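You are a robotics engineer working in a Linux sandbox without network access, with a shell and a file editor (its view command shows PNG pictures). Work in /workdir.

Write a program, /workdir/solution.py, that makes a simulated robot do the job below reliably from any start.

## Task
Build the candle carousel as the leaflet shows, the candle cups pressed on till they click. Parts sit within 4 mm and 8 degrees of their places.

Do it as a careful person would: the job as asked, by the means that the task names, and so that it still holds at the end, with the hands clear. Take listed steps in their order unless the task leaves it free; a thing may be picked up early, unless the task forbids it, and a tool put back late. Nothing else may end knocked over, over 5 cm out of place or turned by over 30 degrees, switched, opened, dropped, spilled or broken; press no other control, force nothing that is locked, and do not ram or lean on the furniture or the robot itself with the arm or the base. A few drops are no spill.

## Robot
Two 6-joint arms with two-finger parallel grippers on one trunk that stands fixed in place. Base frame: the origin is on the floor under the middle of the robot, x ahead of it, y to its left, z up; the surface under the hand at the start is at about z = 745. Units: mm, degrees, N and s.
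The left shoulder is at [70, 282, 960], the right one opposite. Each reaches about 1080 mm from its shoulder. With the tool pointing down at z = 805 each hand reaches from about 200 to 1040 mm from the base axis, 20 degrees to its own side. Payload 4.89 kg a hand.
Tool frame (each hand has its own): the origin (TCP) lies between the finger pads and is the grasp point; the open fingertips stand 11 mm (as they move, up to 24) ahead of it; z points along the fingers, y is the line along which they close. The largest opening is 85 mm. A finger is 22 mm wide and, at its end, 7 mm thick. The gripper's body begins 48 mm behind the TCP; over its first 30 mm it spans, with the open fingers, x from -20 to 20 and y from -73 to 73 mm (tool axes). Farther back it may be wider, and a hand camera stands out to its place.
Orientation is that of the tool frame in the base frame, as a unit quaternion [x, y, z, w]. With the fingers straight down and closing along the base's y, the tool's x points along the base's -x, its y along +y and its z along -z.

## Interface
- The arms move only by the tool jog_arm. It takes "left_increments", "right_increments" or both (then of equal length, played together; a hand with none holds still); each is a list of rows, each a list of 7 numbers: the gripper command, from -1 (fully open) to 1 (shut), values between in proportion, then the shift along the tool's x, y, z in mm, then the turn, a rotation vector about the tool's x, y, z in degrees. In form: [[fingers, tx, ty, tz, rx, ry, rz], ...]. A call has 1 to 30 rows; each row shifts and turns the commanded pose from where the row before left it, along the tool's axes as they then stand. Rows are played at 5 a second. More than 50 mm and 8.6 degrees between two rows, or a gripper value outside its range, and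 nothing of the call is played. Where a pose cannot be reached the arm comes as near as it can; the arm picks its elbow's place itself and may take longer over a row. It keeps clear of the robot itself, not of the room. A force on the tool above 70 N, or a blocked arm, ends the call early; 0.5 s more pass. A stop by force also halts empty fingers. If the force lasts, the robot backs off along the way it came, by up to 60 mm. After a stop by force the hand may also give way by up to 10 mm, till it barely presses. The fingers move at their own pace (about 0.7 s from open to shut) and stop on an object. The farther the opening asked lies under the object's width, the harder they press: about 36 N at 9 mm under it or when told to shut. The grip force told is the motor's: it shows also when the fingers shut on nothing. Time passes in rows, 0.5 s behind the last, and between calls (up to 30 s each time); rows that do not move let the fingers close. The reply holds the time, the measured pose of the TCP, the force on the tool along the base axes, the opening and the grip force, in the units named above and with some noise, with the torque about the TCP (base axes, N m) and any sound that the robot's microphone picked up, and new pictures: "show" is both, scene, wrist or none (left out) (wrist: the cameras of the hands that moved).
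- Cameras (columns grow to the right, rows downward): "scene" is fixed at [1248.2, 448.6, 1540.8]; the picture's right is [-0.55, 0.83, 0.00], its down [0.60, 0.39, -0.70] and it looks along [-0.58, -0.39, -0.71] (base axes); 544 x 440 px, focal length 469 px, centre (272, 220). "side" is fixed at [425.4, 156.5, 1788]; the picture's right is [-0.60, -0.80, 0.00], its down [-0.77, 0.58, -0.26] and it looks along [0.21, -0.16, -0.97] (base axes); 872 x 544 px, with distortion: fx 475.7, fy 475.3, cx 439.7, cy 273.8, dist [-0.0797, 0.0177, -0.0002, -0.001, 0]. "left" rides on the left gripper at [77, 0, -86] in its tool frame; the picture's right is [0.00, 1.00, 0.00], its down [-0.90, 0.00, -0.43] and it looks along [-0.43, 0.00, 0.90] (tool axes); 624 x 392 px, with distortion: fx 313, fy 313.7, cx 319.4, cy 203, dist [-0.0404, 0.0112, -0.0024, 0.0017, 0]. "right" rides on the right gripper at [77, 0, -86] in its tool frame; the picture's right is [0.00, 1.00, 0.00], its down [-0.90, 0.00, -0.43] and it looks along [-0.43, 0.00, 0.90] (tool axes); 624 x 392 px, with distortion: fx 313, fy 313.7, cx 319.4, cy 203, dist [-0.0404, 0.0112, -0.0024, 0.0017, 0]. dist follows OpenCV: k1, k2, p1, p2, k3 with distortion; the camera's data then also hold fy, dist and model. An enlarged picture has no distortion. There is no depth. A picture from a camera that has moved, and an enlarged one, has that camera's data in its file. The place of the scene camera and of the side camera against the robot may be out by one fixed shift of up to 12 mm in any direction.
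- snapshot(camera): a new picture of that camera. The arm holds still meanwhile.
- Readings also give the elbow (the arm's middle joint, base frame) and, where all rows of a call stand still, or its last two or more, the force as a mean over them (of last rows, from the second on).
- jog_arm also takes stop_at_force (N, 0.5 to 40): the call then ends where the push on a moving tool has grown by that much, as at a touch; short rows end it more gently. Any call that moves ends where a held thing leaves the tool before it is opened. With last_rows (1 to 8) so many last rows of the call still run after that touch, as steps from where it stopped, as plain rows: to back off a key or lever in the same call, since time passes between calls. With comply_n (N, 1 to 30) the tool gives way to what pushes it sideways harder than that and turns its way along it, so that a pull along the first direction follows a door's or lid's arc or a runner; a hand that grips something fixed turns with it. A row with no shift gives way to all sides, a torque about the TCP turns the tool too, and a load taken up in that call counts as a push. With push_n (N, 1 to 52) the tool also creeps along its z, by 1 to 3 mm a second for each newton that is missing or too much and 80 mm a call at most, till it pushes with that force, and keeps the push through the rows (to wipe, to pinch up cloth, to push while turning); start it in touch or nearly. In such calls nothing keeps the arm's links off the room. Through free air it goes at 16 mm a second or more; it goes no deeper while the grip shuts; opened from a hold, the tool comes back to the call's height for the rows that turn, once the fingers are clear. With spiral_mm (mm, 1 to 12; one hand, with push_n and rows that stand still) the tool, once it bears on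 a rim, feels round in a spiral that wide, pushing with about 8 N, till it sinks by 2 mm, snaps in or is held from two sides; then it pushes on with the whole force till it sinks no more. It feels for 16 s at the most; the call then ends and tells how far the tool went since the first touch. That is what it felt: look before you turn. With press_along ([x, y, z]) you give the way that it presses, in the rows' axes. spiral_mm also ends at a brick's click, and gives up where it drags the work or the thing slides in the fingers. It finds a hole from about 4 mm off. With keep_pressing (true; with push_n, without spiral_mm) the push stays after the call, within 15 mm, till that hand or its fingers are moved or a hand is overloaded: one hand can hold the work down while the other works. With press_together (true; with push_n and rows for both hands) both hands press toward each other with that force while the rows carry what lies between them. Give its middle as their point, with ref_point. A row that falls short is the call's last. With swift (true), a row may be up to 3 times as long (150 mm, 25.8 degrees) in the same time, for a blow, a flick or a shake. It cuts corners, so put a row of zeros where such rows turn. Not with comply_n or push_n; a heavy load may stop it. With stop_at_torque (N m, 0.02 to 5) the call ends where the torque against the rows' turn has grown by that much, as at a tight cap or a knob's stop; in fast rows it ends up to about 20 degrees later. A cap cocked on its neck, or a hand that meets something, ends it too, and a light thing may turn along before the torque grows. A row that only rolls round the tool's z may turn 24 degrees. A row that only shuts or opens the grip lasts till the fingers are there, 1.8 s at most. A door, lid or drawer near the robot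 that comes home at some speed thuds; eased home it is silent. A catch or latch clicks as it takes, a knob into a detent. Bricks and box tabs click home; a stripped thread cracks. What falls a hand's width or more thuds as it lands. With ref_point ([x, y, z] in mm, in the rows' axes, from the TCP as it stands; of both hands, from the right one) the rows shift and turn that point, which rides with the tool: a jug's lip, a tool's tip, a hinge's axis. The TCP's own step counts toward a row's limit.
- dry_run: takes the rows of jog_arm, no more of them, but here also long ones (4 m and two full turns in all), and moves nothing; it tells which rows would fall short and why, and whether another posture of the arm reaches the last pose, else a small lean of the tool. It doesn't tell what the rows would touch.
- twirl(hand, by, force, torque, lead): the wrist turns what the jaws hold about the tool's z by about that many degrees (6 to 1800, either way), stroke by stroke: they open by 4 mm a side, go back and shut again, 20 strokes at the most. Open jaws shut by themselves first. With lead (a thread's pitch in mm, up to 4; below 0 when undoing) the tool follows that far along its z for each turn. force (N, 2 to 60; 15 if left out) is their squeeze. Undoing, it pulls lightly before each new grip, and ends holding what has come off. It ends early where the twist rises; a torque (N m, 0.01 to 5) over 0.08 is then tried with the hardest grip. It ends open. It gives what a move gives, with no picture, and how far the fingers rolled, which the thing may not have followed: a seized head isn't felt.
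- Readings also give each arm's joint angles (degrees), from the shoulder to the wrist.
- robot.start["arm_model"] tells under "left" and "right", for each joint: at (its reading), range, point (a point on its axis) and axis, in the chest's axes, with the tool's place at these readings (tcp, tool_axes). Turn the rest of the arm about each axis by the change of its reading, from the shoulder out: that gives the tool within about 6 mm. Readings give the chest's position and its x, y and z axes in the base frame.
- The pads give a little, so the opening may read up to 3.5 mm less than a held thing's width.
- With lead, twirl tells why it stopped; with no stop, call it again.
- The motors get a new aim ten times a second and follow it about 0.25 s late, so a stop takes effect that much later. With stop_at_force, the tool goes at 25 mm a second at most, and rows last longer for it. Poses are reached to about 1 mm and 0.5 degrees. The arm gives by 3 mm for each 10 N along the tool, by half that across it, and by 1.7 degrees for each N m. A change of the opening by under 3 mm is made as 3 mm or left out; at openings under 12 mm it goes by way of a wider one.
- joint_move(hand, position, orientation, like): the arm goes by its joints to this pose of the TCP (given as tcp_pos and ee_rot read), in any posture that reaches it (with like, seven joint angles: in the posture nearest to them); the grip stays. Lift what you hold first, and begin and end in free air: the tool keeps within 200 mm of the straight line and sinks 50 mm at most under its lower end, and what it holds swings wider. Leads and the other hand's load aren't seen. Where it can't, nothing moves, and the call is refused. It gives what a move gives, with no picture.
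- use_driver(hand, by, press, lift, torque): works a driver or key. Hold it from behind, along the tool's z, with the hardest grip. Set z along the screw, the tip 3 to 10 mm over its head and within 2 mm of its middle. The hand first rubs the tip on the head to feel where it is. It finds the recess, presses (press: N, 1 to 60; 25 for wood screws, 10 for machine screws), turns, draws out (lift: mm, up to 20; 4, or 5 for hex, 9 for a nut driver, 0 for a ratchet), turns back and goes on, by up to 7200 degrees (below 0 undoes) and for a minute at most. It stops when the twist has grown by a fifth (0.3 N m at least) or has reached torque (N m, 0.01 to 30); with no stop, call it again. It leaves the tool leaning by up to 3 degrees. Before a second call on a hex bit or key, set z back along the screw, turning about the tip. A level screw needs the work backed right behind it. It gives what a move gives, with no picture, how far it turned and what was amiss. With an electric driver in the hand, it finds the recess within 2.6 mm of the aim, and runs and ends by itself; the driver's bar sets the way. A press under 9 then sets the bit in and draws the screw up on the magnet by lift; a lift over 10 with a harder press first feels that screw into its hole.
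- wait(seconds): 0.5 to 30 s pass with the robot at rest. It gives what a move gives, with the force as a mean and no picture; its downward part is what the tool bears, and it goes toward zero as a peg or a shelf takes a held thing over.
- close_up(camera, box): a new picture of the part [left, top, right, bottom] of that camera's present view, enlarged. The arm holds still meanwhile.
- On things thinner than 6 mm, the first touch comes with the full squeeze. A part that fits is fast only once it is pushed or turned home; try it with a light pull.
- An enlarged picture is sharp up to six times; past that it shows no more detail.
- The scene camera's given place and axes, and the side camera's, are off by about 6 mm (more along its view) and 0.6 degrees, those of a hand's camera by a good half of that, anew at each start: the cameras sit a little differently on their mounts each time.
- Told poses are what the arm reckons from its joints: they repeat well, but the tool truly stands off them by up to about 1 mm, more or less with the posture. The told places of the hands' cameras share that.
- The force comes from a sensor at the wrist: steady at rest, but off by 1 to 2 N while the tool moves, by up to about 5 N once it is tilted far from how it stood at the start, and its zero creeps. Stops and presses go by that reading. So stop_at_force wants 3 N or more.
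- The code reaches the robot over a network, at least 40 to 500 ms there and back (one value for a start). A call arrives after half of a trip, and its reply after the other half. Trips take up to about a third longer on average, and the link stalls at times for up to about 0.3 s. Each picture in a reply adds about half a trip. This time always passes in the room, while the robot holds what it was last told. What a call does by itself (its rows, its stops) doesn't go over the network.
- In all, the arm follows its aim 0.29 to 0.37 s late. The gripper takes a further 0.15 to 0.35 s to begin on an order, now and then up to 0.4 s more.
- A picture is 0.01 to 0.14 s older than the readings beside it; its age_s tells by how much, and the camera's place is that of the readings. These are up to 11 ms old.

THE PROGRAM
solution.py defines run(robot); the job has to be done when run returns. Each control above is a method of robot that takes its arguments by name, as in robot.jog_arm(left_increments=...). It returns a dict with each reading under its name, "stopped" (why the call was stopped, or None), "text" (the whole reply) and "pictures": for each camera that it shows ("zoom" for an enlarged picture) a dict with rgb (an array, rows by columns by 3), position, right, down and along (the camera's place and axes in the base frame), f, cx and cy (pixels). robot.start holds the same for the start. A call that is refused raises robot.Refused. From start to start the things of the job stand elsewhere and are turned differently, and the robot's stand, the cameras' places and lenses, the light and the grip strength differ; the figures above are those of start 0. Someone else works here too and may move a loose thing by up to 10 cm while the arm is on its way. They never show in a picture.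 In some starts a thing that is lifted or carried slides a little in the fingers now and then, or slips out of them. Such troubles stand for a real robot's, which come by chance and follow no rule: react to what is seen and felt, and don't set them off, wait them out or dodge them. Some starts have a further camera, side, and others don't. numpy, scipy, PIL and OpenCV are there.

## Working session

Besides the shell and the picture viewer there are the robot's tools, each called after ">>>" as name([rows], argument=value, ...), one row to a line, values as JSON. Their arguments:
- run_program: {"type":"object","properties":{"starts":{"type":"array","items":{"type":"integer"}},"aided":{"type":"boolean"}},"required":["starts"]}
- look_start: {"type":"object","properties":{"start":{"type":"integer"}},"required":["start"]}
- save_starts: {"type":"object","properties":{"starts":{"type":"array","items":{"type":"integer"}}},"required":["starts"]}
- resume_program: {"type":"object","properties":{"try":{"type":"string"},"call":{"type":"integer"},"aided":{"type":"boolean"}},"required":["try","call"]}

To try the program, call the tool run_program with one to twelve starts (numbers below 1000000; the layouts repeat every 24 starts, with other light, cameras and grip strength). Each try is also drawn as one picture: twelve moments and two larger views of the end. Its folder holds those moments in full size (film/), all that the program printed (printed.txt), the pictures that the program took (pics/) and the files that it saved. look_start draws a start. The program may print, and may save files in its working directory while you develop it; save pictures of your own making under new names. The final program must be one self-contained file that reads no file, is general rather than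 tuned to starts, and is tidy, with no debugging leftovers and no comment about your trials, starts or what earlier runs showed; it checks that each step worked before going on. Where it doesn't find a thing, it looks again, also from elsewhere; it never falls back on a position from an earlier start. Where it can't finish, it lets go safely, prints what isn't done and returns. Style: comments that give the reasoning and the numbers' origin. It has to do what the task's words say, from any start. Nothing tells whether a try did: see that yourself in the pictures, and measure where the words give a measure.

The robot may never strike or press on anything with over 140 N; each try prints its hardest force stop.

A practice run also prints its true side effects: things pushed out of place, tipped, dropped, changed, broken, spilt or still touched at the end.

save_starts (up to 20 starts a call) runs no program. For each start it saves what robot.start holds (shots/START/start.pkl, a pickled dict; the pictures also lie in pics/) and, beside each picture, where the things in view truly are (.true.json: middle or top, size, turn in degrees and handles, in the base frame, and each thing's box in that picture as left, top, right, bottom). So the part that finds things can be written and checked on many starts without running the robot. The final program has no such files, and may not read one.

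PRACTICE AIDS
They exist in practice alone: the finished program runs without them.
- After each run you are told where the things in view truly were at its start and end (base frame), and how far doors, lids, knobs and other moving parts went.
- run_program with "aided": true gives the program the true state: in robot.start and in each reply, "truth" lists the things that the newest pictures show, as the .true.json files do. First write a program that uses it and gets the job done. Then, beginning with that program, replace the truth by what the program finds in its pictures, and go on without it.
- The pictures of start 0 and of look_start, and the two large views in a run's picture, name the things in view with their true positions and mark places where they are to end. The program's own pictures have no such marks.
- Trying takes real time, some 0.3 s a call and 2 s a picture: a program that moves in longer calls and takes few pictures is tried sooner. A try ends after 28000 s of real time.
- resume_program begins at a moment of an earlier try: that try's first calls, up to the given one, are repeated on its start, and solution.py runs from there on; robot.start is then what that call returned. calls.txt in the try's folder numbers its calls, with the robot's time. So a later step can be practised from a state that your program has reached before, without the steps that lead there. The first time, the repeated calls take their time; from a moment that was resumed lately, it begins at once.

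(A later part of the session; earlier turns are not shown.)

```bash
cd /workdir && cat src/j_bench.py
```

```text
# ---------------------------------------------------------------------------------------------
# Looking round the bench, and keeping the room's model true to it.
# ---------------------------------------------------------------------------------------------

# In the leaflet's order: what each kind goes on, its seats there, and how far it slides to get home.
SEATS = {"cup": ("base", [shift(ring(PIN_CIRCLE, a, BASE_TOP)) for a in (0, 120, 240)], 6),
         "spindle": ("base", [shift(BASE_TOP * Z)], BUSH_TOP - BASE_TOP),
         "turntable": ("spindle", [shift(COLLAR_TOP * Z) @ turn(Z, 60)], 140 - COLLAR_TOP),
         "tree": ("turntable", [shift(ring(PEG_CIRCLE, a, 6)) for a in (0, 120, 240)], 9),
         "candle": ("cup", [shift(9 * Z)], 12),
         "hub": ("spindle", [shift(122 * Z) @ turn(Z, 30)], 18),
         "vane": ("hub", [turn(Z, a) @ shift([TAB_CIRCLE, 0, 6]) for a in range(0, 360, 60)], 12),
         "finial": ("hub", [shift(24 * Z)], 8)}
WORKTOP = np.array([(-195, -530), (260, 500)])  # where parts can lie within reach, in the mat's frame


class Impasse(Exception):
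    """The job cannot be finished."""


def seat_pose(kind, parent, seat):
    return parent.pose @ SEATS[kind][1][seat]


def first_sight(robot, arms):
    """The mat's pose from the first pictures; failing that, from new ones with the hands higher and tipped outward."""
    pictures = robot.start["pictures"]
    for _ in range(3):
        views = {name: whole_view(picture) for name, picture in pictures.items()}
        mat = find_mat(list(views.values()))
        if mat is not None:
            return fit(MAT + BASE.placed(BASE_ON_MAT), mat, [views[arm.name] for arm in arms],
                       belief((10, 10, 1), (0.1, 0.1, 1.5)), 15)
        for arm in arms:
            arm.go(shift(40 * Z) @ arm.aim @ turn(Y, -8))
        pictures = {name: robot.snapshot(camera=name)["pictures"][name] for name in pictures}
    raise Impasse("the mat with the kit is nowhere to be seen")


class Bench:
    """Only one arm is out over the mat at a time; the other one waits, drawn back."""

    def __init__(self, robot):
        self.arms = [Arm(robot, name) for name in ("left", "right")]
        self.room = Room(self.arms, first_sight(robot, self.arms))
        self.base = Thing("base", BASE, self.room.mat @ BASE_ON_MAT)
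        self.room.parts.append(self.base)
        self.ready, self.active = [], None  # the arms whose cameras are calibrated, and the one that is out
        self.random = np.random.default_rng(2)

    # Getting about

    def travel(self, arm, goal, opening=None):
        """Takes the tool through free air to the goal. Tells whether there was a way."""
        arm.withdraw()
        path = self.room.route(arm, goal, max(opening or 0, arm.opening))
        if path and not arm.jog(path, opening):
            raise Setback(f"the {arm.name} arm was stopped on its way", arm.at[:3, 3])
        return bool(path)

    def enter(self, arm, tool, way, height, opening=None):
        """Goes to free air along `way` from a tool pose, and from there in to that height over it."""
        self.use(arm)
        if not self.travel(arm, shift(way) @ tool, opening):
            raise Setback(f"the {arm.name} arm finds no way")
        arm.way_out = arm.aim
        if norm(way) > height and not arm.creep(shift(height * unit(way)) @ tool):
            raise Setback("something is in the hand's way", tool[:3, 3])

    def park(self, arm):
        toward = heading(self.room.mat[:3, 3] - arm.kin.shoulder)
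        for reach, part, height in itertools.product((370, 430, 500), (0.3, 0.6, 1), (1080, 1020)):
            place = arm.kin.shoulder * [1, 1, 0] + ring(reach, part * toward, height)
            if self.travel(arm, shift(place) @ leaning(0, 0, part * toward), 0):
                return

    def use(self, arm):
        if self.active not in (None, arm):
            self.park(self.active)
        self.active = arm

    def arm_for(self, point, loyalty=80.0):
        """The nearer arm; the one that is out stays at work unless it is that much farther off."""
        if self.active and self.active.held:
            return self.active
        return min(self.ready, key=lambda arm: norm(point - arm.kin.shoulder) - loyalty * (arm is self.active))

    def views_of(self, arm, points, count, but=(), turns=None, **options):
        """Pictures of these points from different sides."""
        self.use(arm)
        arm.withdraw()
        toward = heading(points.mean(0) - arm.kin.shoulder)
        turns = turns or [leaning(toward, tilt, toward) for tilt in (10, 0, 30)]
        tools = self.room.outlooks(arm, points, turns, count, arm.opening, but, **options)
        tools.sort(key=lambda tool: norm(tool[:3, 3] - arm.aim[:3, 3]))
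        return [arm.look(points) for tool in tools if self.travel(arm, tool)]

    # Getting started

    def feel(self, arm, base):
        """The base's pose with its height as a fingertip finds it, and how sure that height is.

        Pictures alone leave a doubt of about 1 mm between the base's height and the camera's.
        """
        toward = heading(base[:3, 3] - arm.kin.shoulder)
        tool = shift(base[:3, 3] + ring(-40, toward, BASE_TOP + fingertip(0))) @ leaning(0, 0, toward)
        way, gap = self.room.shaft(arm, shift(15 * Z) @ tool, Z, 0, self.room.things())
        if gap >= TIGHTEST:
            self.enter(arm, tool, way + 15 * Z, 5, 0)
            if not arm.creep(shift(-5 * Z) @ tool, 3, 1) and abs(arm.at[2, 3] - tool[2, 3]) < 3:
                return shift((arm.at[2, 3] - tool[2, 3]) * Z) @ base, 0.1
        return base, 3

    def calibrate(self, arm):
        """Learns how a hand's camera sits, with the hand turned and tipped every way over the base."""
        toward, views = heading(self.base.centre - arm.kin.shoulder), []
        for tilt, roll in ((30, 0), (10, 90), (15, 170), (0, 0), (10, -90), (30, -110)):
            views += self.views_of(arm, self.base.outline(9), 1, [self.base], [leaning(toward, tilt, toward - roll)])
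        if len(views) < 3:
            return
        mount, base = fit_mount(self.base.pose, 3, views)
        if support(BASE, base, views) < 0.55:
            self.find_base(views)
            return
        mount, base = fit_mount(*self.feel(arm, base), views)
        if not self.ready:
            self.base.pose = base
            self.room.lay_out(shift((base[2, 3] - self.room.mat[2, 3]) * Z) @ self.room.mat)
        arm.mount, arm.tint = mount, mat_tint(views, self.room.mat, self.room.blockers())
        if norm(self.base.pose[:3, 3] - base[:3, 3]) < 3:  # Any more than that, and the base has been moved.
            arm.bias = self.base.pose[:3, 3] - base[:3, 3]
        else:
            self.base.pose = base
        self.ready.append(arm)

    def get_bearings(self):
        for arm in self.arms:
            self.park(arm)
        for arm in self.arms * 2:
            if arm not in self.ready and norm(self.base.centre - arm.kin.shoulder) < 1060:
                self.calibrate(arm)
        if not self.ready:
            raise Impasse("no hand camera gets a clear view of the base")
        mat = self.room.mat
        behind = move(mat, corners(np.linspace(180, 400, 3), np.linspace(-300, 300, 5), (0, 220)))
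        for arm in self.ready[::-1]:
            turns = [leaning(heading(behind.mean(0) - arm.kin.shoulder), tilt, heading(mat[:3, 0])) for tilt in (30, 15)]
            leaflet = find_leaflet(self.views_of(arm, behind, 3, turns=turns, distances=(450, 550)), mat)
            if leaflet:
                self.room.leaflet = leaflet
                break
        views = self.sweep()
        whole = join([MAT] + [shape.placed(t) for shape, t in FIXTURES])
        self.room.lay_out(fit(whole, mat, views, belief((5, 5, 0.02), (0.01, 0.01, 1)), 8, [(BASE, self.base.pose)]))
        # The spindle has too little colour to be found by it, so its holder is the first place to look.
        self.room.parts.append(Thing("spindle", SHAPES["spindle"], self.room.mat @ FIXTURES[-1][1]))
        self.review(views, *WORKTOP, self.room.parts[-1])
        if not self.missing().get("spindle"):
            self.room.clutter = SHAPES["candle"].high[2] + 6

    # Loose parts

    def loose(self, kind=None):
        return [p for p in self.room.parts if p is not self.base and not p.parent and kind in (None, p.kind)]

    def missing(self):
        """How many of each kind are unaccounted for."""
        known = [p.kind for p in self.room.parts] + [arm.held[0].kind for arm in self.arms if arm.held]
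        return {kind: n - known.count(kind) for kind, n in KIT.items() if n > known.count(kind)}

    def sweep(self, jitter=0.0):
        """Pictures of the whole worktop, two of each of twelve overlapping tiles."""
        mat, views = self.room.mat, []
        tile = np.array(corners(np.linspace(-85, 85, 4), np.linspace(-140, 140, 4), (0, 30)))
        tiles = [move(mat, tile + [x, y, 0] + jitter * self.random.uniform(-1, 1, 3) * [1, 1, 0])
                 for y in (-390, -140, 110, 360) for x in (-130, 10, 150)]
        for arm in sorted(self.ready, key=lambda arm: arm is not self.active):
            for points in tiles:
                if self.arm_for(points.mean(0), 0) is arm:
                    toward = heading(points.mean(0) - arm.kin.shoulder)
                    turns = [leaning(toward, tilt, heading(mat[:3, 0])) for tilt in (0, 15, 30)]
                    views += self.views_of(arm, points, 2, turns=turns, distances=(300, 380))
        return views

    def review(self, views, low, high, doubted=None):
        """Brings the loose parts up to date with the views, and looks for missing ones in a box of the mat's frame.

        A part is struck off if its colour has gone; the doubted one is unless its edges are confirmed too.
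        """
        loose = self.loose()
        finder = Finder(self.room, views, loose)
        for part in loose:
            best = finder.best_views(part.centre)
            clear = [view for view in best if view.sees(part.outline(), finder.known).mean() > 0.8]
            if len(clear) >= 2 or part is doubted:
                seen = finder.refine(part.kind, part.pose, best)
                if seen:
                    part.pose = seen.pose
                elif part is doubted or finder.judge(part.kind, part.pose, clear).colour < 0.15:
                    self.room.parts.remove(part)
        if self.missing():
            found = Finder(self.room, views).find(self.missing(), low, high)
            self.room.parts += [Thing(seen.kind, SHAPES[seen.kind], seen.pose) for seen in found]
        for part in self.loose():
            self.adopt(part)

    def scan(self, point, radius, doubted=None):
        """Looks over the worktop round a point."""
        local = move(inv(self.room.mat), point)
        middle = np.clip(local[:2], *WORKTOP)
        low, high = np.clip([middle - radius, middle + radius], *WORKTOP)
        points = move(self.room.mat, corners(*np.linspace(low, high, 3).T, (0, np.clip(local[2], 20, 150))))
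        self.review(self.views_of(self.arm_for(point), points, 3), low, high, doubted)

    def search(self, kind):
        """Looks for a missing part all over the worktop, and then closely wherever its colour shows."""
        views = self.sweep(40)
        self.review(views, *WORKTOP)
        for seed in list(itertools.islice(Finder(self.room, views).seeds(TELLING_PAINT[kind], *WORKTOP), 5)):
            if kind in self.missing():
                self.scan(seed, 45)

    # The carousel

    def free_seats(self, kind):
        on, seats, _ = SEATS[kind]
        return [(parent, seat) for parent in self.room.parts for seat in range(len(seats))
                if parent.kind == on and (parent.parent or parent is self.base)
                and not any((p.kind, p.parent, p.seat) == (kind, parent, seat) for p in self.room.parts)]

    def mount(self, part, parent, seat):
        """Enters a part as being in its seat. Only a disc keeps the turn that it was seen to have."""
        part.parent, part.seat = parent, seat
        if part.kind not in PEG_PERIOD:
            self.room.set_pose(part, seat_pose(part.kind, parent, seat))

    @staticmethod
    def sits(kind, t, seat):
        """Whether a part at this pose is home, well within the 4 mm and 8 degrees asked for."""
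        miss = inv(seat) @ t
        askew = np.degrees(norm(rotvec(miss))) if kind == "vane" else angle_between(miss[:3, 2], Z)
        return abs(miss[2, 3]) < 2.2 and norm(miss[:2, 3]) < 3.5 and askew < 6.5

    def adopt(self, part):
        """A loose part that is seen in a free seat belongs to the carousel."""
        for parent, seat in self.free_seats(part.kind):
            if self.sits(part.kind, part.pose, seat_pose(part.kind, parent, seat)):
                self.mount(part, parent, seat)

    def follow(self, thing, views, reach=3.0):
        """Measures anew where a piece of the carousel is: the base slides, the spindle leans and the discs spin."""
        fixed = [p for p in self.room.parts if p.parent is thing and "spindle" not in (p.kind, thing.kind)]
        shape = join([thing.shape] + [p.shape.placed(inv(thing.pose) @ p.pose) for p in fixed])
        blockers = self.room.blockers(thing, *fixed)
        guess, prior = thing.pose, belief((3, 3, 0.02), (0.01, 0.01, 3))
        if thing.parent:
            guess, prior = seat_pose(thing.kind, thing.parent, thing.seat), belief((2, 2, 0.4), (1, 1, 3))
            guess = guess @ turn(Z, heading((inv(guess) @ thing.pose)[:3, 0]))
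        t = fit(shape, guess, views, prior, reach, blockers, np.zeros(3), thing.pose)
        if thing.kind in PEG_PERIOD or reach > 3:
            half = 180 if fixed else PEG_PERIOD.get(thing.kind, 120) // 2
            spin = max(range(-half, half, 3), key=lambda a: support(shape, t @ turn(Z, a), views[:2], blockers, 1.2) - abs(a) / 5000)
            t = fit(shape, guess @ turn(Z, spin), views, prior, 2, blockers, np.zeros(3), t @ turn(Z, spin))
        if support(shape, t, views, blockers) < 0.45:
            return False
        self.room.set_pose(thing, t)
        return True

    def find_base(self, views):
        """Finds the base by its colour after it has been moved, by up to 100 mm or a little more."""
        steps = np.arange(-126, 127, 6)
        poses = np.array([shift(move(self.room.mat, [x, y, 0]) - self.room.mat[:3, 3]) for x in steps for y in steps]) @ self.base.pose
        finder = Finder(self.room, views, [p for p in self.room.parts if p is self.base or p.parent])
        before = self.base.pose
        self.room.set_pose(self.base, poses[finder.colour(BASE, poses, views)[0].argmax()])
        if not self.follow(self.base, views, 8):
            self.room.set_pose(self.base, before)

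    def verify(self, part):
        """Looks closely at a part that ought to be in its seat. If it is not, it counts as loose or as missing."""
        parent, arm = part.parent, self.arm_for(part.centre)
        points = part.outline(12) if parent is self.base else np.vstack([part.outline(), parent.outline()])
        views = self.views_of(arm, points, 2, [part, parent])
        for last in (False, True):
            self.follow(parent, views)
            if part.kind in ("spindle", *PEG_PERIOD):
                self.follow(part, views)
            seen = Finder(self.room, views, [part]).refine(part.kind, part.pose, views, 2)
            if seen.edges > 0.4 and self.sits(part.kind, seen.pose, seat_pose(part.kind, parent, part.seat)):
                return True
            if not last:
                views += self.views_of(arm, part.outline(15), 3, [part])
        self.room.parts = [p for p in self.room.parts if not p.rides_on(part)]
        part.parent = part.seat = None
        self.scan(part.centre, 60, part)
        return part.parent is not None

    def inspect(self):
        """Goes over the whole carousel, from the base up. Tells whether all its parts are still in their seats."""
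        built = [p for p in self.room.parts if p.parent]
        points = np.vstack([p.outline() for p in [self.base, *built]])
        views = self.views_of(self.arm_for(self.base.centre), points, 4, [self.base, *built])
        if not self.follow(self.base, views):
            self.find_base(views)
        sound = True
        for part in sorted(built, key=lambda p: list(SEATS).index(p.kind)):
            if part.kind == "cup" or part not in self.room.parts:  # A cup that has clicked stays on.
                continue
            if part.kind in ("spindle", *PEG_PERIOD):
                self.follow(part, views)
            seen = Finder(self.room, views, [part]).refine(part.kind, part.pose, views, 2)
            if seen.edges < 0.4 or not self.sits(part.kind, seen.pose, seat_pose(part.kind, part.parent, part.seat)):
                sound &= self.verify(part)
        return sound
```

```bash
cd /workdir && cat src/k_job.py
```

```text
# ---------------------------------------------------------------------------------------------
# Building.
# ---------------------------------------------------------------------------------------------

GIVE = 0.3  # mm that the arm gives along the tool for each newton

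# The ways to put a part down for a new grasp: first those that leave it right side up, then those that leave
# it on its side, as half a turn takes two goes. A vane rolled by -50 to 35 degrees settles right side up;
# so do a cup and a finial that lean by much less than the 55 and 38 degrees at which they would tip over.
LAY_BY_RESTS = {"cup": [[np.eye(4), turn(Y, 25)], [RESTS["cup"][3]]], "spindle": [RESTS["spindle"][1:]],
                "finial": [[np.eye(4), turn(Y, 20)]],
                "vane": [[RESTS["vane"][0], *(turn(X, roll) for roll in (0, -48, 30))],
                         [turn(X, roll) for roll in (-90, 90, -108, 104)]]}


class Job(Bench):
    def __init__(self, robot):
        super().__init__(robot)
        self.regrasp = False  # whether the part in the hand is to be put down again

    def lacking(self):
        """The kinds that are not yet all in the carousel, in the leaflet's order, with how many are not."""
        built = [p.kind for p in self.room.parts if p.parent]
        return {kind: KIT[kind] - built.count(kind) for kind in SEATS if built.count(kind) < KIT[kind]}

    def seat_targets(self, kind):
        """The free seats, their poses and their costs. Far seats go first, as fewer grasps reach them."""
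        seats = self.free_seats(kind)
        poses = [seat_pose(kind, *seat) for seat in seats]
        ranges = np.array([min(norm(t[:3, 3] - arm.kin.shoulder) for arm in self.ready) for t in poses])
        return seats, poses, (ranges.max() - ranges) / 60

    def lay_by_targets(self, part, *others):
        """Sets of poses to put a part down in, with costs and the drop allowed; last come those that don't right it."""
        for rests in LAY_BY_RESTS.get(part.kind, [[np.eye(4)]]) + [[pose(t[:3, :3])] for t in (part.pose, *others)]:
            poses, penalties = lay_bys(self.room, part, rests, self.base, self.random)
            if poses:
                yield poses, penalties, 12 if part.kind == "vane" or rests[0][2, 2] < 1 else 0

    def plan(self, part):
        """(arm, stance for taking, stance for putting): to a seat if some grasp serves for that, or else to a lay-by."""
        arm = self.arm_for(part.centre)
        handicaps = {other: 1.5 * (other is not arm) for other in self.ready}
        if part.kind not in (*PEG_PERIOD, "vane"):
            part.pose = part.pose @ turn(Z, heading(part.pose[2, :3]))  # One of the spins then has the fingers close level.
        # A cup is pressed on hard, and under that load a leaning arm would give way sideways.
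        options = [g for g in grasps(part.kind) if part.kind != "cup" or g.pitch < 20]
        plan = plan_move(self.room, part, options, handicaps, *self.seat_targets(part.kind)[1:])
        self.regrasp = not plan
        if self.regrasp:
            options = grasps(part.kind) + rough_grasps(self.room, arm, part, self.random)
            plans = (plan_move(self.room, part, options, handicaps, *targets) for targets in self.lay_by_targets(part))
            plan = next(filter(None, plans), None)
        return plan

    def fetch(self, kind):
        """Takes up one more part of a kind, with a grasp that can seat it if there is one."""
        if not self.loose(kind):
            self.search(kind)
        if not self.loose(kind):
            raise Setback(f"no {kind} can be found")
        # First what lies on the carousel, and then what the arm that is out can take.
        part = min(self.loose(kind), key=lambda p: (p.tries, norm(p.centre - self.base.centre) > 100,
                                                    self.arm_for(p.centre) is not self.active, -p.centre[2]))
        part.tries += 1
        arm, was = self.arm_for(part.centre), part.centre
        local = move(inv(self.room.mat), was)
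        views = self.views_of(arm, part.outline(22), 3, [part])
        self.review(views, local - 60, local + 60, part)
        near = [p for p in self.loose(kind) if p is part or norm(p.centre - was) < 30]
        if not near:
            raise Setback(f"a {kind} is no longer where it was", was)
        part = min(near, key=lambda p: norm(p.centre - was))
        plan = self.plan(part)
        if not plan:
            raise Setback(f"a {kind} lies where no grasp gets at it")
        self.pick(plan[0], part, plan[1])

    def pick(self, arm, part, stance):
        grasp, blockers = stance.grasp, self.room.blockers(part)
        part.pose = stance.tool @ grasp.hold
        self.enter(arm, stance.tool, stance.retreat, 35, grasp.opening)
        # A last look: the part may have been moved, and from here the arm's own errors cancel.
        view = arm.look(part.outline(8))
        t = fit(part.shape, part.pose, [view], belief(0.6, 1), 2, blockers)
        if len(visible_edges(part.shape, t, view, blockers)[0]) > 30 and support(part.shape, t, [view], blockers) < 0.35:
            self.room.parts.remove(part)
            raise Setback(f"a {part.kind} is no longer where it was", part.centre)
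        tool = t @ inv(grasp.hold)
        arm.creep(tool, 6, 4)
        short = (inv(arm.at) @ tool)[:3, 3]
        if norm(short) > 2.5:
            raise Setback("something is in the fingers' way", part.centre)
        arm.grip(0)
        if not grasp.narrowest < arm.opening < grasp.width + 2:
            grasp.cost += 0.5
            arm.grip(grasp.opening)
            raise Setback(f"the fingers have not shut squarely on a {part.kind}", part.centre)
        self.room.parts.remove(part)
        part.tries = 0
        hold = shift(short * [1, 0, 1]) @ grasp.hold  # The fingers have centred it.
        if grasp.rough:
            hold = squared(part.kind, hold, grasp.width, arm.opening)
        arm.held, arm.grasp = (part, hold), grasp
        arm.way_out = shift(stance.lift) @ tool
        arm.withdraw()
        self.check_hold(arm)

    def check_hold(self, arm, also=np.zeros((0, 3))):
        """Measures how the part lies in the fingers. Gives the picture, which shows the points in `also` too."""
        part, hold = arm.held
        view = arm.look(np.vstack([move(arm.at @ hold, 1.1 * part.shape.corners), also]))
        shape, tool = part.shape, view.tool
        view.blockers = [(fingers(round(arm.opening) - 2), tool)]  # Edges that graze a pad show poorly.
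        pads = np.array([0, 0, fingertip(arm.opening) - 7])
        guess, pivot = tool @ hold, move(inv(hold), pads)
        if part.kind in PEG_PERIOD:  # A disc rolls a little as the pads close on its boss.
            guess = max((guess @ turn(Z, a) for a in sorted(range(-20, 21, 2), key=abs)), key=lambda t: support(shape, t, [view]))
        # Between the pads a part can slide in their plane and turn about the line of closing, and little else.
        # One picture tells little along its line of sight, so the plainer story wins unless it fits clearly worse.
        plumb = tool @ turn(Y, -np.degrees(np.arctan2(tool[2, 0], -tool[2, 2])))
        firm, sagged = belief((0.7, 0.5, 0.7), 1, tool), belief((0.7, 0.5, 5), 1, plumb)
        swung = belief((3, 0.5, 5), (1.5, 15, 1.5), plumb)
        poses = [fit(shape, guess, [view], prior, reach, pivot=pivot) for prior, reach in ((firm, 2), (sagged, 5), (swung, 5))]
        scores = [support(shape, t, [view], slack=0.35) for t in poses]
        if max(scores) < 0.6:
            starts = [tool @ shift([x, 0, z]) @ turn_about(pads, Y, a) @ hold
                      for x, z, a in corners(range(-9, 10, 3), range(-6, 16, 3), range(-30, 31, 10))]
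            start = max(starts, key=lambda t: support(shape, t, [view], slack=1.5))
            poses.append(fit(shape, guess, [view], swung, 3, pivot=pivot, start=start))
            scores.append(support(shape, poses[-1], [view], slack=0.35))
        t = poses[int(np.argmax(np.maximum(scores, 0.42) + [0.13, 0.09, 0, 0][:len(scores)]))]
        arm.held = (part, inv(tool) @ t)
        view.blockers.append((shape, t))
        return view

    def stance_for(self, arm, *targets):
        """The best way to have the part in the hand at one of the targets, or None.

        The hold has been measured by now, so the gaps that were planned for its errors may be used up.
        """
        part, hold = arm.held
        grasp = Grasp(hold, arm.grasp.width, arm.grasp.opening)
        result = cheapest([Stances(self.room, arm, part, [grasp], *targets, least=0.2)])
        return result and result[1][0]

    def let_go(self, arm, stance):
        """Opens the fingers, once the arm no longer presses, and takes the hand away."""
        if arm.force[2] > 3:
            arm.go(shift(GIVE * (arm.force[2] - 1.5) * Z) @ arm.aim)
        (part, hold), arm.held = arm.held, None
        part.pose, part.tries = arm.at @ hold, 0
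        self.room.parts.append(part)
        arm.grip(stance.grasp.opening)
        arm.way_out = shift(stance.retreat) @ arm.aim

    def put_down(self, arm):
        """Puts the part in the hand down on a free spot of the mat."""
        part, hold = arm.held
        stance = next(filter(None, (self.stance_for(arm, *targets) for targets in self.lay_by_targets(part, DOWN @ hold))), None)
        if not stance:
            raise Impasse(f"there is no place to put a {part.kind} down")
        self.enter(arm, stance.tool, stance.lift, 25)
        if part.tries < 3:
            part.tries += 1
            self.check_hold(arm)
        tool = stance.tool @ stance.grasp.hold @ inv(arm.held[1])
        if not stance.allows(tool):
            return
        if arm.creep(shift(5 * Z) @ tool, 5):
            arm.creep(shift(-1.5 * Z) @ tool, 4, 1.5)
        self.let_go(arm, stance)
        arm.withdraw()

    def insert(self, arm):
        """Seats the part in the hand."""
        part = arm.held[0]
        part.tries += 1
        seats, poses, penalties = self.seat_targets(part.kind)
        stance = part.tries <= 4 and self.stance_for(arm, poses, penalties)
        if not stance:
            arm.grasp.cost += 1  # so that another grasp gets its turn
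            self.regrasp, part.tries = True, 0
            return
        parent, seat = seats[stance.target]
        depth = SEATS[part.kind][2]
        mouth = move(poses[stance.target], np.array(corners((-18, 18), (-18, 18), (depth - 12, depth + 4))))
        toward = heading(parent.centre - arm.kin.shoulder)
        turns = [stance.tool] + [leaning(toward, tilt, toward) for tilt in (0, 25)]
        views = self.views_of(arm, np.vstack([parent.outline(5), mouth]), 2, [parent], turns)
        if not self.follow(parent, views):
            raise Setback(f"the {parent.kind} is not as it was", parent.centre)
        stance = self.stance_for(arm, [seat_pose(part.kind, parent, seat)])
        if not stance:
            return
        home = inv(parent.pose) @ stance.tool @ stance.grasp.hold
        self.enter(arm, stance.tool, stance.lift, depth + 14)
        self.follow(parent, views + [self.check_hold(arm, mouth)])
        home = parent.pose @ home
        if not (stance.allows(home @ inv(arm.held[1])) and self.push_home(arm, home, depth)):
            return
        self.let_go(arm, stance)
        self.mount(part, parent, seat)
        arm.withdraw()
        if part.kind != "cup" and not self.verify(part):
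            raise Setback(f"a {part.kind} has not stayed in its seat", part.centre)

    def push_home(self, arm, home, depth):
        """Slides the part in the hand to its pose `home` from `depth` mm above. Tells whether it got there."""
        def tool_at(height):
            return home @ shift(height * Z) @ inv(arm.held[1])

        def height():
            return (inv(home) @ arm.at @ arm.held[1])[2, 3]

        # The chamfers take up about 2 mm. A repeated try aims a little to one side, another one each time.
        tries = arm.held[0].tries
        home = shift(ring(1.2 * (tries > 2), self.random.uniform(0, 360))) @ home
        if not arm.go(tool_at(depth + 10), stop_at_force=6) or not arm.creep(tool_at(depth + 2), 6, 3):
            return False
        if depth > 40 and arm.creep(tool_at(depth - 10), 6, 2):
            arm.creep(tool_at(10))  # Once threaded, a long way is gone faster.
        if arm.held[0].kind != "cup":
            for force in (5, 8, 12):
                arm.creep(tool_at(-5), force, 2)
                if height() < 1.5:
                    return True
            return False
        arm.creep(tool_at(-5), 5, 2)
        if height() > depth + 0.5:
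            return False
        # A cup's catch holds it 3 to 5 mm high. Aiming below the seat loads the arm like a spring, up to about 60 N.
        for under in (3, 6, 9, 12, 14):
            arm.go(tool_at(-under), 2)
            clicked = "snap" in arm.text or "click" in arm.text
            if clicked or arm.stopped or arm.force[2] > 55:
                break
        arm.go(tool_at(0), 3)
        if not clicked:
            self.check_hold(arm)
        return clicked or height() < 1.5

    def recover(self, setback):
        """Takes stock after a setback: first of the carousel, if that may have suffered, then of the loose parts."""
        if self.active:
            self.active.withdraw()
        if setback.near is not None:
            if norm((setback.near - self.base.centre)[:2]) < 170:
                self.inspect()
            self.scan(setback.near, 130)

    def build(self):
        """Each round does what comes next for the carousel as it is seen to be, so mishaps are made good."""
        self.get_bearings()
        setback, idle, fewest = None, 0, sum(KIT.values())
        while idle < 24:  # rounds since the carousel last grew; a part takes two, or four with a new grasp
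            try:
                idle, lacking, last, setback = idle + 1, self.lacking(), setback, None
                if sum(lacking.values()) < fewest:
                    idle, fewest = 0, sum(lacking.values())
                if last:
                    self.recover(last)
                elif self.active.held and (self.regrasp or self.active.held[0].kind != next(iter(lacking))):
                    self.put_down(self.active)
                elif self.active.held:
                    self.insert(self.active)
                elif lacking:
                    self.fetch(next(iter(lacking)))
                elif self.inspect():
                    return
            except Setback as trouble:
                setback = trouble
                print(f"Setback: {trouble}.")
        raise Impasse("the tries for the next part are used up")

    def finish(self):
        """Puts down what is still held and takes the hands clear."""
        arm = self.active
        for _ in range(4):
            try:
                while arm and arm.held:
                    self.put_down(arm)
                if arm:
                    self.park(arm)
                return
            except (Setback, Impasse):
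                if arm.held and arm.way_out is None:  # Failing a free spot, straight down onto whatever is there.
                    top, arm.held = arm.aim, None
                    arm.creep(shift((self.room.mat[2, 3] - top[2, 3]) * Z) @ top, 4)
                    arm.grip(arm.grasp.opening)
                    arm.way_out = top


def run(robot):
    job = None
    try:
        job = Job(robot)
        job.build()
        print("The carousel is built.")
    except (Impasse, Setback, robot.Refused) as reason:
        left = ", ".join(f"{n} x {kind}" for kind, n in (job.lacking() if job else KIT).items())
        print(f"Not done, as {reason}. Not in the carousel: {left}.")
    if job:
        job.finish()
```

```bash
cd /workdir && cat src/c_parts.py; cat dev/trace.py; cat dev/an.sh; cat dev/build.py
```

```text
# ---------------------------------------------------------------------------------------------
# The kit, the workplace and the gripper. Sizes were measured in enlarged pictures. A part's
# origin is the middle of its underside, as it sits in the carousel, with z up.
# ---------------------------------------------------------------------------------------------

def peg(colour, radius, foot, top):
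    return lathe(colour, [(0, foot), (radius, foot), (radius, top - 1), (radius - 1, top), (0, top)])


def tab(foot):
    """The flat peg that takes a vane: 7.5 x 4 mm, 12 high, tapered at the top."""
    return hull("wood", corners((-3.75, 3.75), (-2, 2), (foot, foot + 10))
                + corners((-2.9, 2.9), (-1.2, 1.2), [foot + 11.6]))


def make_vane():
    """A block with an upright slot, and a blade along x that is pitched by 28 degrees."""
    block = box("beige", (-7.55, 7.55), (-5.55, 5.55), (0, 15))
    mouths = []
    for z, normal, x, y in ((15, Z, 4.05, 2.1), (0, -Z, 4.8, 2.9)):  # The lower mouth has a lead-in.
        rim = np.array([(x, y, z), (-x, y, z), (-x, -y, z), (x, -y, z)])
        mouths += [edge_rows(along(a, b, 1.0), unit(b - a), normal, normal, 1)
                   for a, b in zip(rim, np.roll(rim, 1, 0))]
    block = Shape(block.solids, np.vstack([block.edges, *mouths]), block.skin, block.paint)
    outline = [(7.55, 5.2), (53.9, 17), (56.8, 16.7), (59.3, 15.1), (63.2, 8.9), (65.2, 2.9)]
    blade = hull("beige", [p for x, y in outline for p in corners([x], (-y, y), (-0.85, 0.85))])
    return block + blade.placed(shift(8 * Z) @ turn(X, 28))


PIN_CIRCLE, PEG_CIRCLE, TAB_CIRCLE = 74.0, 33.0, 37.0
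BASE_TOP, BUSH_TOP, COLLAR_TOP = 17.9, 39.8, 27.3
SOCKET = [(2.6, 1.4), (4, 0)]  # The chamfered mouth of the hole that goes over a 5 mm peg.

BASE = join([
    lathe("brown", [(0, 0), (93, 0), (93, 10.7), (88, 13.4), (88, BASE_TOP), (0, BASE_TOP)], 3),
    lathe("brass", [(0, BASE_TOP), (8.95, BASE_TOP), (8.95, 38.8), (7.95, BUSH_TOP), (4.1, BUSH_TOP),
                    (2.7, 38.4), (2.7, BASE_TOP)]),
    around(peg("brass", 2.92, BASE_TOP, 23.8), PIN_CIRCLE, 3)])

SHAPES = {
    "cup": lathe("brass", [(3, 1.4), (4.4, 0), (12.45, 0), (12.45, 4.9), (10.5, 7.05), (10.5, 21), (8.7, 21),
                           (7.25, 19.3), (7.25, 9), (0, 9)]),
    "spindle": lathe("steel", [(0, 0), (1.5, 0), (2.5, 1.5), (2.5, 137), (1, 140), (0, 140)])
    + lathe("brass", [(2.5, 24.2), (7.95, 24.2), (7.95, COLLAR_TOP), (2.5, COLLAR_TOP)]),
    "turntable": lathe("white", [*SOCKET, (46, 0), (46.9, 1), (46.9, 5), (45.9, 6), (9, 6), (9, 23), (8, 24),
                                 (2.6, 24), (2.6, 2)], 2) + around(peg("wood", 2.4, 6, 14.9), PEG_CIRCLE, 3),
    "tree": lathe("wood", [*SOCKET, (8.5, 0), (8.5, 12), (0, 12)])
    + lathe("green", [(8.5, 12), (10.9, 12), (10.9, 20), (8, 24.3), (9.7, 24.9), (5.2, 34.1), (7.1, 34.9),
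                      (0.55, 49), (0, 49)]),
    "candle": lathe("red", [(0, 0), (5.9, 0), (6.95, 1.1), (6.95, 45.9), (2.95, 54.9), (0.8, 56), (0, 56)])
    + lathe("white", [(0, 56), (0.8, 56), (0.8, 61.8), (0, 61.8)]),
    "hub": join([lathe("brown", [*SOCKET, (45, 0), (45.85, 0.9), (45.85, 5), (44.9, 6), (9.9, 6), (9.9, 23.5),
                                 (9.4, 24), (2.4, 24)], 2),
                 peg("brass", 2.4, 24, 32), around(tab(6), TAB_CIRCLE, 6)]),
    "vane": make_vane(),
    "finial": lathe("brass", [*SOCKET, (8.3, 0), (9, 0.7), (9, 11), (4.65, 14.1), (7.25, 19.2), (0.55, 32), (0, 32)]),
}

KIT = {"cup": 3, "spindle": 1, "turntable": 1, "tree": 3, "candle": 3, "hub": 1, "vane": 6, "finial": 1}
PEG_PERIOD = {"turntable": 120, "hub": 60}

RING = lathe("wood", [(7.3, 0), (14.2, 0), (14.2, 10), (8.3, 10), (7.3, 9), (7.3, 0)])
STAND = box("wood", (-9, 9), (-8, 8), (0, 10)) + tab(10)
HOLDER = lathe("wood", [(0, 0), (9.5, 0), (9.5, 18), (4, 18), (4, 0)])

# The workplace, in the frame of the cutting mat: the origin is the middle of its top, x points away
# from the robot. The empty stands and rings are fixed to the mat; the table stands between two walls.
MAT_THICKNESS = 9.0
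TABLE_HEIGHT = 745.0
BASE_ON_MAT = shift([20, 0, 0])
MAT = box("teal", (-150, 150), (-420, 420), (-MAT_THICKNESS, 0), 6)
FIXTURES = ([(RING, shift([-35, y, 0])) for y in (135, 185, 235)]
            + [(STAND, shift([45, side * y, 0])) for side in (-1, 1) for y in (150, 220, 290)]
            + [(HOLDER, shift([-25, -135, 0]))])
TABLE = box("white", (-195, 700), (-590, 570), (-50, -MAT_THICKNESS), 100)
WALLS = join([box("white", (-1500, 900), (-900, -582), (-800, 1200), 200),
              box("white", (-420, 900), (558, 900), (-800, 1200), 200),
              box("white", (-1500, -420), (650, 900), (-800, 1200), 200)])


def fingertip(opening):
    """How far the fingertips stand ahead of the TCP; they swing on links 57.2 mm long."""
    return -33 + np.sqrt(57.2 ** 2 - (opening / 2 - 5.5) ** 2)


PAD = box("black", (-11, 11), (0, 7.5), (-38, 0), 3)
FINGER = join([PAD, hull("black", corners((-7.5, 7.5), [7.5], (-2, -38)) + corners((-7.5, 7.5), [14], (-6, -38)), 3)])
PALM = join([box("black", (-19.5, 19.5), (-42, 42), (-100, -48), 6),
             lathe("black", [(0, -200), (40, -200), (40, -95), (0, -95)], 8),
             box("black", (66, 98), (-16, 16), (-119, -82), 6),  # the camera
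             box("black", (35, 70), (-10, 10), (-122, -95), 6),  # its stalk
             box("black", (-57, -28), (-22, 22), (-123, -84), 6)])


@functools.lru_cache(None)
def fingers(opening):
    """Both fingers with their links, in the tool's frame."""
    y, z = opening / 2, fingertip(opening)
    links = [(y, z - 38), (y + 17, z - 35), (y + 33, z - 44), (y + 33, z - 52),
             (65 + opening / 12, -68 - opening / 4), (58, -80 - opening / 6), (8, -60)]
    side = FINGER.placed(shift([0, y, z])) + hull("black", [(x, *p) for p in links for x in (-19.5, 19.5)], 4)
    return side + side.placed(turn(Z, 180))


@functools.lru_cache(None)
def gripper(opening):
    return fingers(opening) + PALM
# ---- development tracing (not part of the final program)
import pickle, time, traceback
np.set_printoptions(precision=1,suppress=True,linewidth=200)
LOG=open('log.txt','w');T0=time.time();CLOCK=[0];DEPTH=[0];NV=[0]
def log(*a): print('%5.0f %4.0f'%(CLOCK[0],time.process_time()),' '*DEPTH[0],*a,file=LOG,flush=True)
def P(t): return f"{t[:3,3]}{np.degrees(rotvec(t))}"
def D(a,b): return offset(a,b)*[1,1,1,57.3,57.3,57.3]
def N(p): return f"{p.kind}{p.centre.round().astype(int)}t{angle_between(p.pose[:3,2],Z):.0f}"
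def packv(v): return dict(jpg=cv2.imencode('.jpg',v.rgb,[cv2.IMWRITE_JPEG_QUALITY,95])[1],camera=v.camera,told=v.told,f=v.f,centre=v.centre,tool=v.tool,tint=v.tint,opening=getattr(v,'opening',0),held=getattr(v,'held',None))
def state(job):
    r=job.room;ix={id(p):k for k,p in enumerate(r.parts)}
    return dict(mat=r.mat,leaflet=r.leaflet.corners,clutter=r.clutter,parts=[(p.kind,p.pose,ix.get(id(p.parent)),p.seat) for p in r.parts],
        arms=[dict(name=a.name,at=a.at,aim=a.aim,mount=a.mount,bias=a.bias,tint=a.tint,opening=a.opening,asked=a.asked,ready=a in job.ready,active=a is job.active,way_out=a.way_out,
        held=a.held and (a.held[0].kind,a.held[1],a.grasp.width,a.grasp.opening,a.held[0].pose)) for a in job.arms],regrasp=job.regrasp)
def dump(tag,job,views=(),**k):
    NV[0]+=1;pickle.dump(dict(tag=tag,state=state(job),views=[packv(v) for v in views],**k),open('d%03d_%s.pkl'%(NV[0],tag),'wb'));return 'd%03d'%NV[0]
def patch(cls,name):
    def deco(f):
        old=getattr(cls,name)
        def new(*a,**k): return f(old,*a,**k)
        setattr(cls,name,new)
    return deco
def nest(cls,name,desc=lambda *a,**k:''):
    @patch(cls,name)
    def _(old,*a,**k):
        log('>',name,desc(*a,**k));DEPTH[0]+=1
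        try: return old(*a,**k)
        except (Setback,Impasse) as e:
            if not getattr(e,'told',0): e.told=1;log('!!',type(e).__name__,e)
            raise
        finally: DEPTH[0]-=1
NCALL=[0]
@patch(Arm,'read')
def _(old,a,reply):
    old(a,reply);CLOCK[0]=reply.get('clock',0)
    extra=[l[:110] for l in a.text.split('\n') if not l.startswith(('left_','right_','chest','clock','left joints','right joints','stops so','hardest')) and l.strip() and 'as was asked' not in l]
    if extra and CLOCK[0]>0: log('   TEXT',' / '.join(extra))
@patch(Arm,'look')
def _(old,a,points=None):
    v=old(a,points);v.opening=a.opening;v.held=a.held and (a.held[0].kind,a.held[1]);return v
@patch(Arm,'creep')
def _(old,a,goal,force=8.,step=5.):
    r=old(a,goal,force,step)
    if not r or step<5: log('creep',force,r,'off',D(a.at,goal),'F',a.force,'w',a.opening)
    return r
@patch(Arm,'go')
def _(old,a,goal,step=40.,**k):
    r=old(a,goal,step,**k)
    if step<5 and not k: log('go',r,'off',D(a.at,goal)[:3],'F',a.force,'w',a.opening)
    return r
@patch(Bench,'travel')
def _(old,j,arm,goal,opening=None):
    r=old(j,arm,goal,opening)
    if not r: log('no route',arm.name,P(arm.aim),'->',P(goal),dump('route',j,goal=goal,opening=opening))
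    return r
@patch(Bench,'views_of')
def _(old,j,arm,points,count,*a,**k):
    r=old(j,arm,points,count,*a,**k)
    if len(r)<count: log('views',len(r),'of',count)
    return r
@patch(Bench,'calibrate')
def _(old,j,arm):
    old(j,arm);log('calibrated',arm.name,arm in j.ready,P(arm.mount),'bias',arm.bias,'base',P(j.base.pose))
@patch(Bench,'review')
def _(old,j,views,low,high,doubted=None):
    before={p:(N(p),p.pose) for p in j.loose()};d=dump('review',j,views,low=low,high=high,doubted=doubted and j.room.parts.index(doubted));old(j,views,low,high,doubted)
    log('review',d,len(views),'gone',[v[0] for p,v in before.items() if p not in j.room.parts],'new',[N(p) for p in j.room.parts if p not in before and not p.parent and p is not j.base],
        'moved',[(N(p),D(p.pose,v[1]).round().tolist()) for p,v in before.items() if p in j.room.parts and np.max(np.abs(D(p.pose,v[1]))/[1,1,1,2,2,2])>2.5],'missing',j.missing())
@patch(Bench,'follow')
def _(old,j,thing,views,reach=3.):
    t=thing.pose;r=old(j,thing,views,reach)
    log('follow',thing.kind,r,D(thing.pose,t),'yaw %.0f'%heading((inv(j.base.pose)@thing.pose)[:3,0]),'' if r else dump('follow',j,views,thing=j.room.parts.index(thing)));return r
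_sits=Bench.sits
def sits_(kind,t,seat):
    r=_sits(kind,t,seat)
    if norm(t[:3,3]-seat[:3,3])<15: log('sits',kind,r,P(inv(seat)@t))
    return r
Bench.sits=staticmethod(sits_)
@patch(Job,'check_hold')
def _(old,j,arm,*a):
    h=arm.held[1];v=old(j,arm,*a);w=View.__new__(View);w.__dict__={**v.__dict__,'blockers':v.blockers[:1]};p=arm.held[0]
    log('hold',D(arm.held[1],h),'sup %.2f'%support(p.shape,v.tool@arm.held[1],[w],slack=.35),'w',arm.opening,dump('hold',j,[v],was=h));return v
_plan=plan_move
def plan_move(room,part,options,handicaps,targets,*more):
    t=time.process_time();r=_plan(room,part,options,handicaps,targets,*more)
    if r:
        g=r[1].grasp;log('plan',N(part),r[0].name,'ROUGH'*g.rough,'close',inv(g.hold)[:3,1],'dir',inv(g.hold)[:3,2],'cost %.1f'%g.cost,'tip',move(inv(g.hold),[0,0,fingertip(g.width)]),'w %.1f'%g.width,g.opening,'tilts %.0f %.0f'%tuple(angle_between(s.tool[:3,2],-Z) for s in r[1:]),'target',r[2].target,'of',len(targets),'%.1fs'%(time.process_time()-t))
    else: log('NO PLAN',N(part),len(targets),'%.1fs'%(time.process_time()-t))
    return r
_rsu=right_side_up
def right_side_up(t,views,blockers):
    r=_rsu(t,views,blockers)
    if np.dot(r[:3,2],t[:3,2])<0: log('flip',t[:3,3],'to tilt %.0f'%angle_between(r[:3,2],Z))
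    return r
nest(Job,'fetch',lambda j,k:k+' '+dump('fetch',j)+' call %d'%NCALL[0]);nest(Job,'insert',lambda j,a:a.name+' '+dump('insert',j)+' call %d'%NCALL[0]);nest(Job,'put_down',lambda j,a:dump('put',j)+' call %d'%NCALL[0])
nest(Job,'recover',lambda j,s:str(s));nest(Bench,'inspect');nest(Bench,'search',lambda j,k:k);nest(Bench,'scan',lambda j,p,r,d=None:f'{p} {r}');nest(Bench,'get_bearings');nest(Bench,'find_base');nest(Job,'finish')
@patch(Bench,'verify')
def _(old,j,part):
    r=old(j,part);log('verified' if r else 'NOT VERIFIED',N(part));return r
class Counting:
    def __init__(s,r): s.r=r;s.start=r.start;s.Refused=r.Refused
    def __getattr__(s,k):
        f=getattr(s.r,k)
        def g(*a,**kw): NCALL[0]+=1;return f(*a,**kw)
        return g
_run=run
def run(robot):
    pickle.dump({k:v for k,v in robot.start.items() if k in ('arm_model','chest position','chest axes')},open('start.pkl','wb'))
    try: _run(Counting(robot))
    except Exception: log(traceback.format_exc());print(traceback.format_exc()[-600:])
    log('END real %.0f'%(time.time()-T0))
#!/bin/bash
# anomalies of a run
for d in /workdir/runs/$1_start*; do echo "=== $d"; grep -E '!!|no route|NOT VERIFIED|views [0-9]|TEXT|put_down|follow (base|cup|turntable|hub) False|sits .* False|search|Traceback|Error' $d/log.txt | grep -v "snap\|click" | cut -c1-${2:-150} | head -${3:-24}; tail -1 $d/log.txt; done
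import sys,glob
src=''.join(open(f).read() for f in sorted(glob.glob('/workdir/src/*.py')))
for f in sys.argv[1:]: src+='\n\n'+open(f).read()
open('/workdir/solution.py','w').write(src)
```

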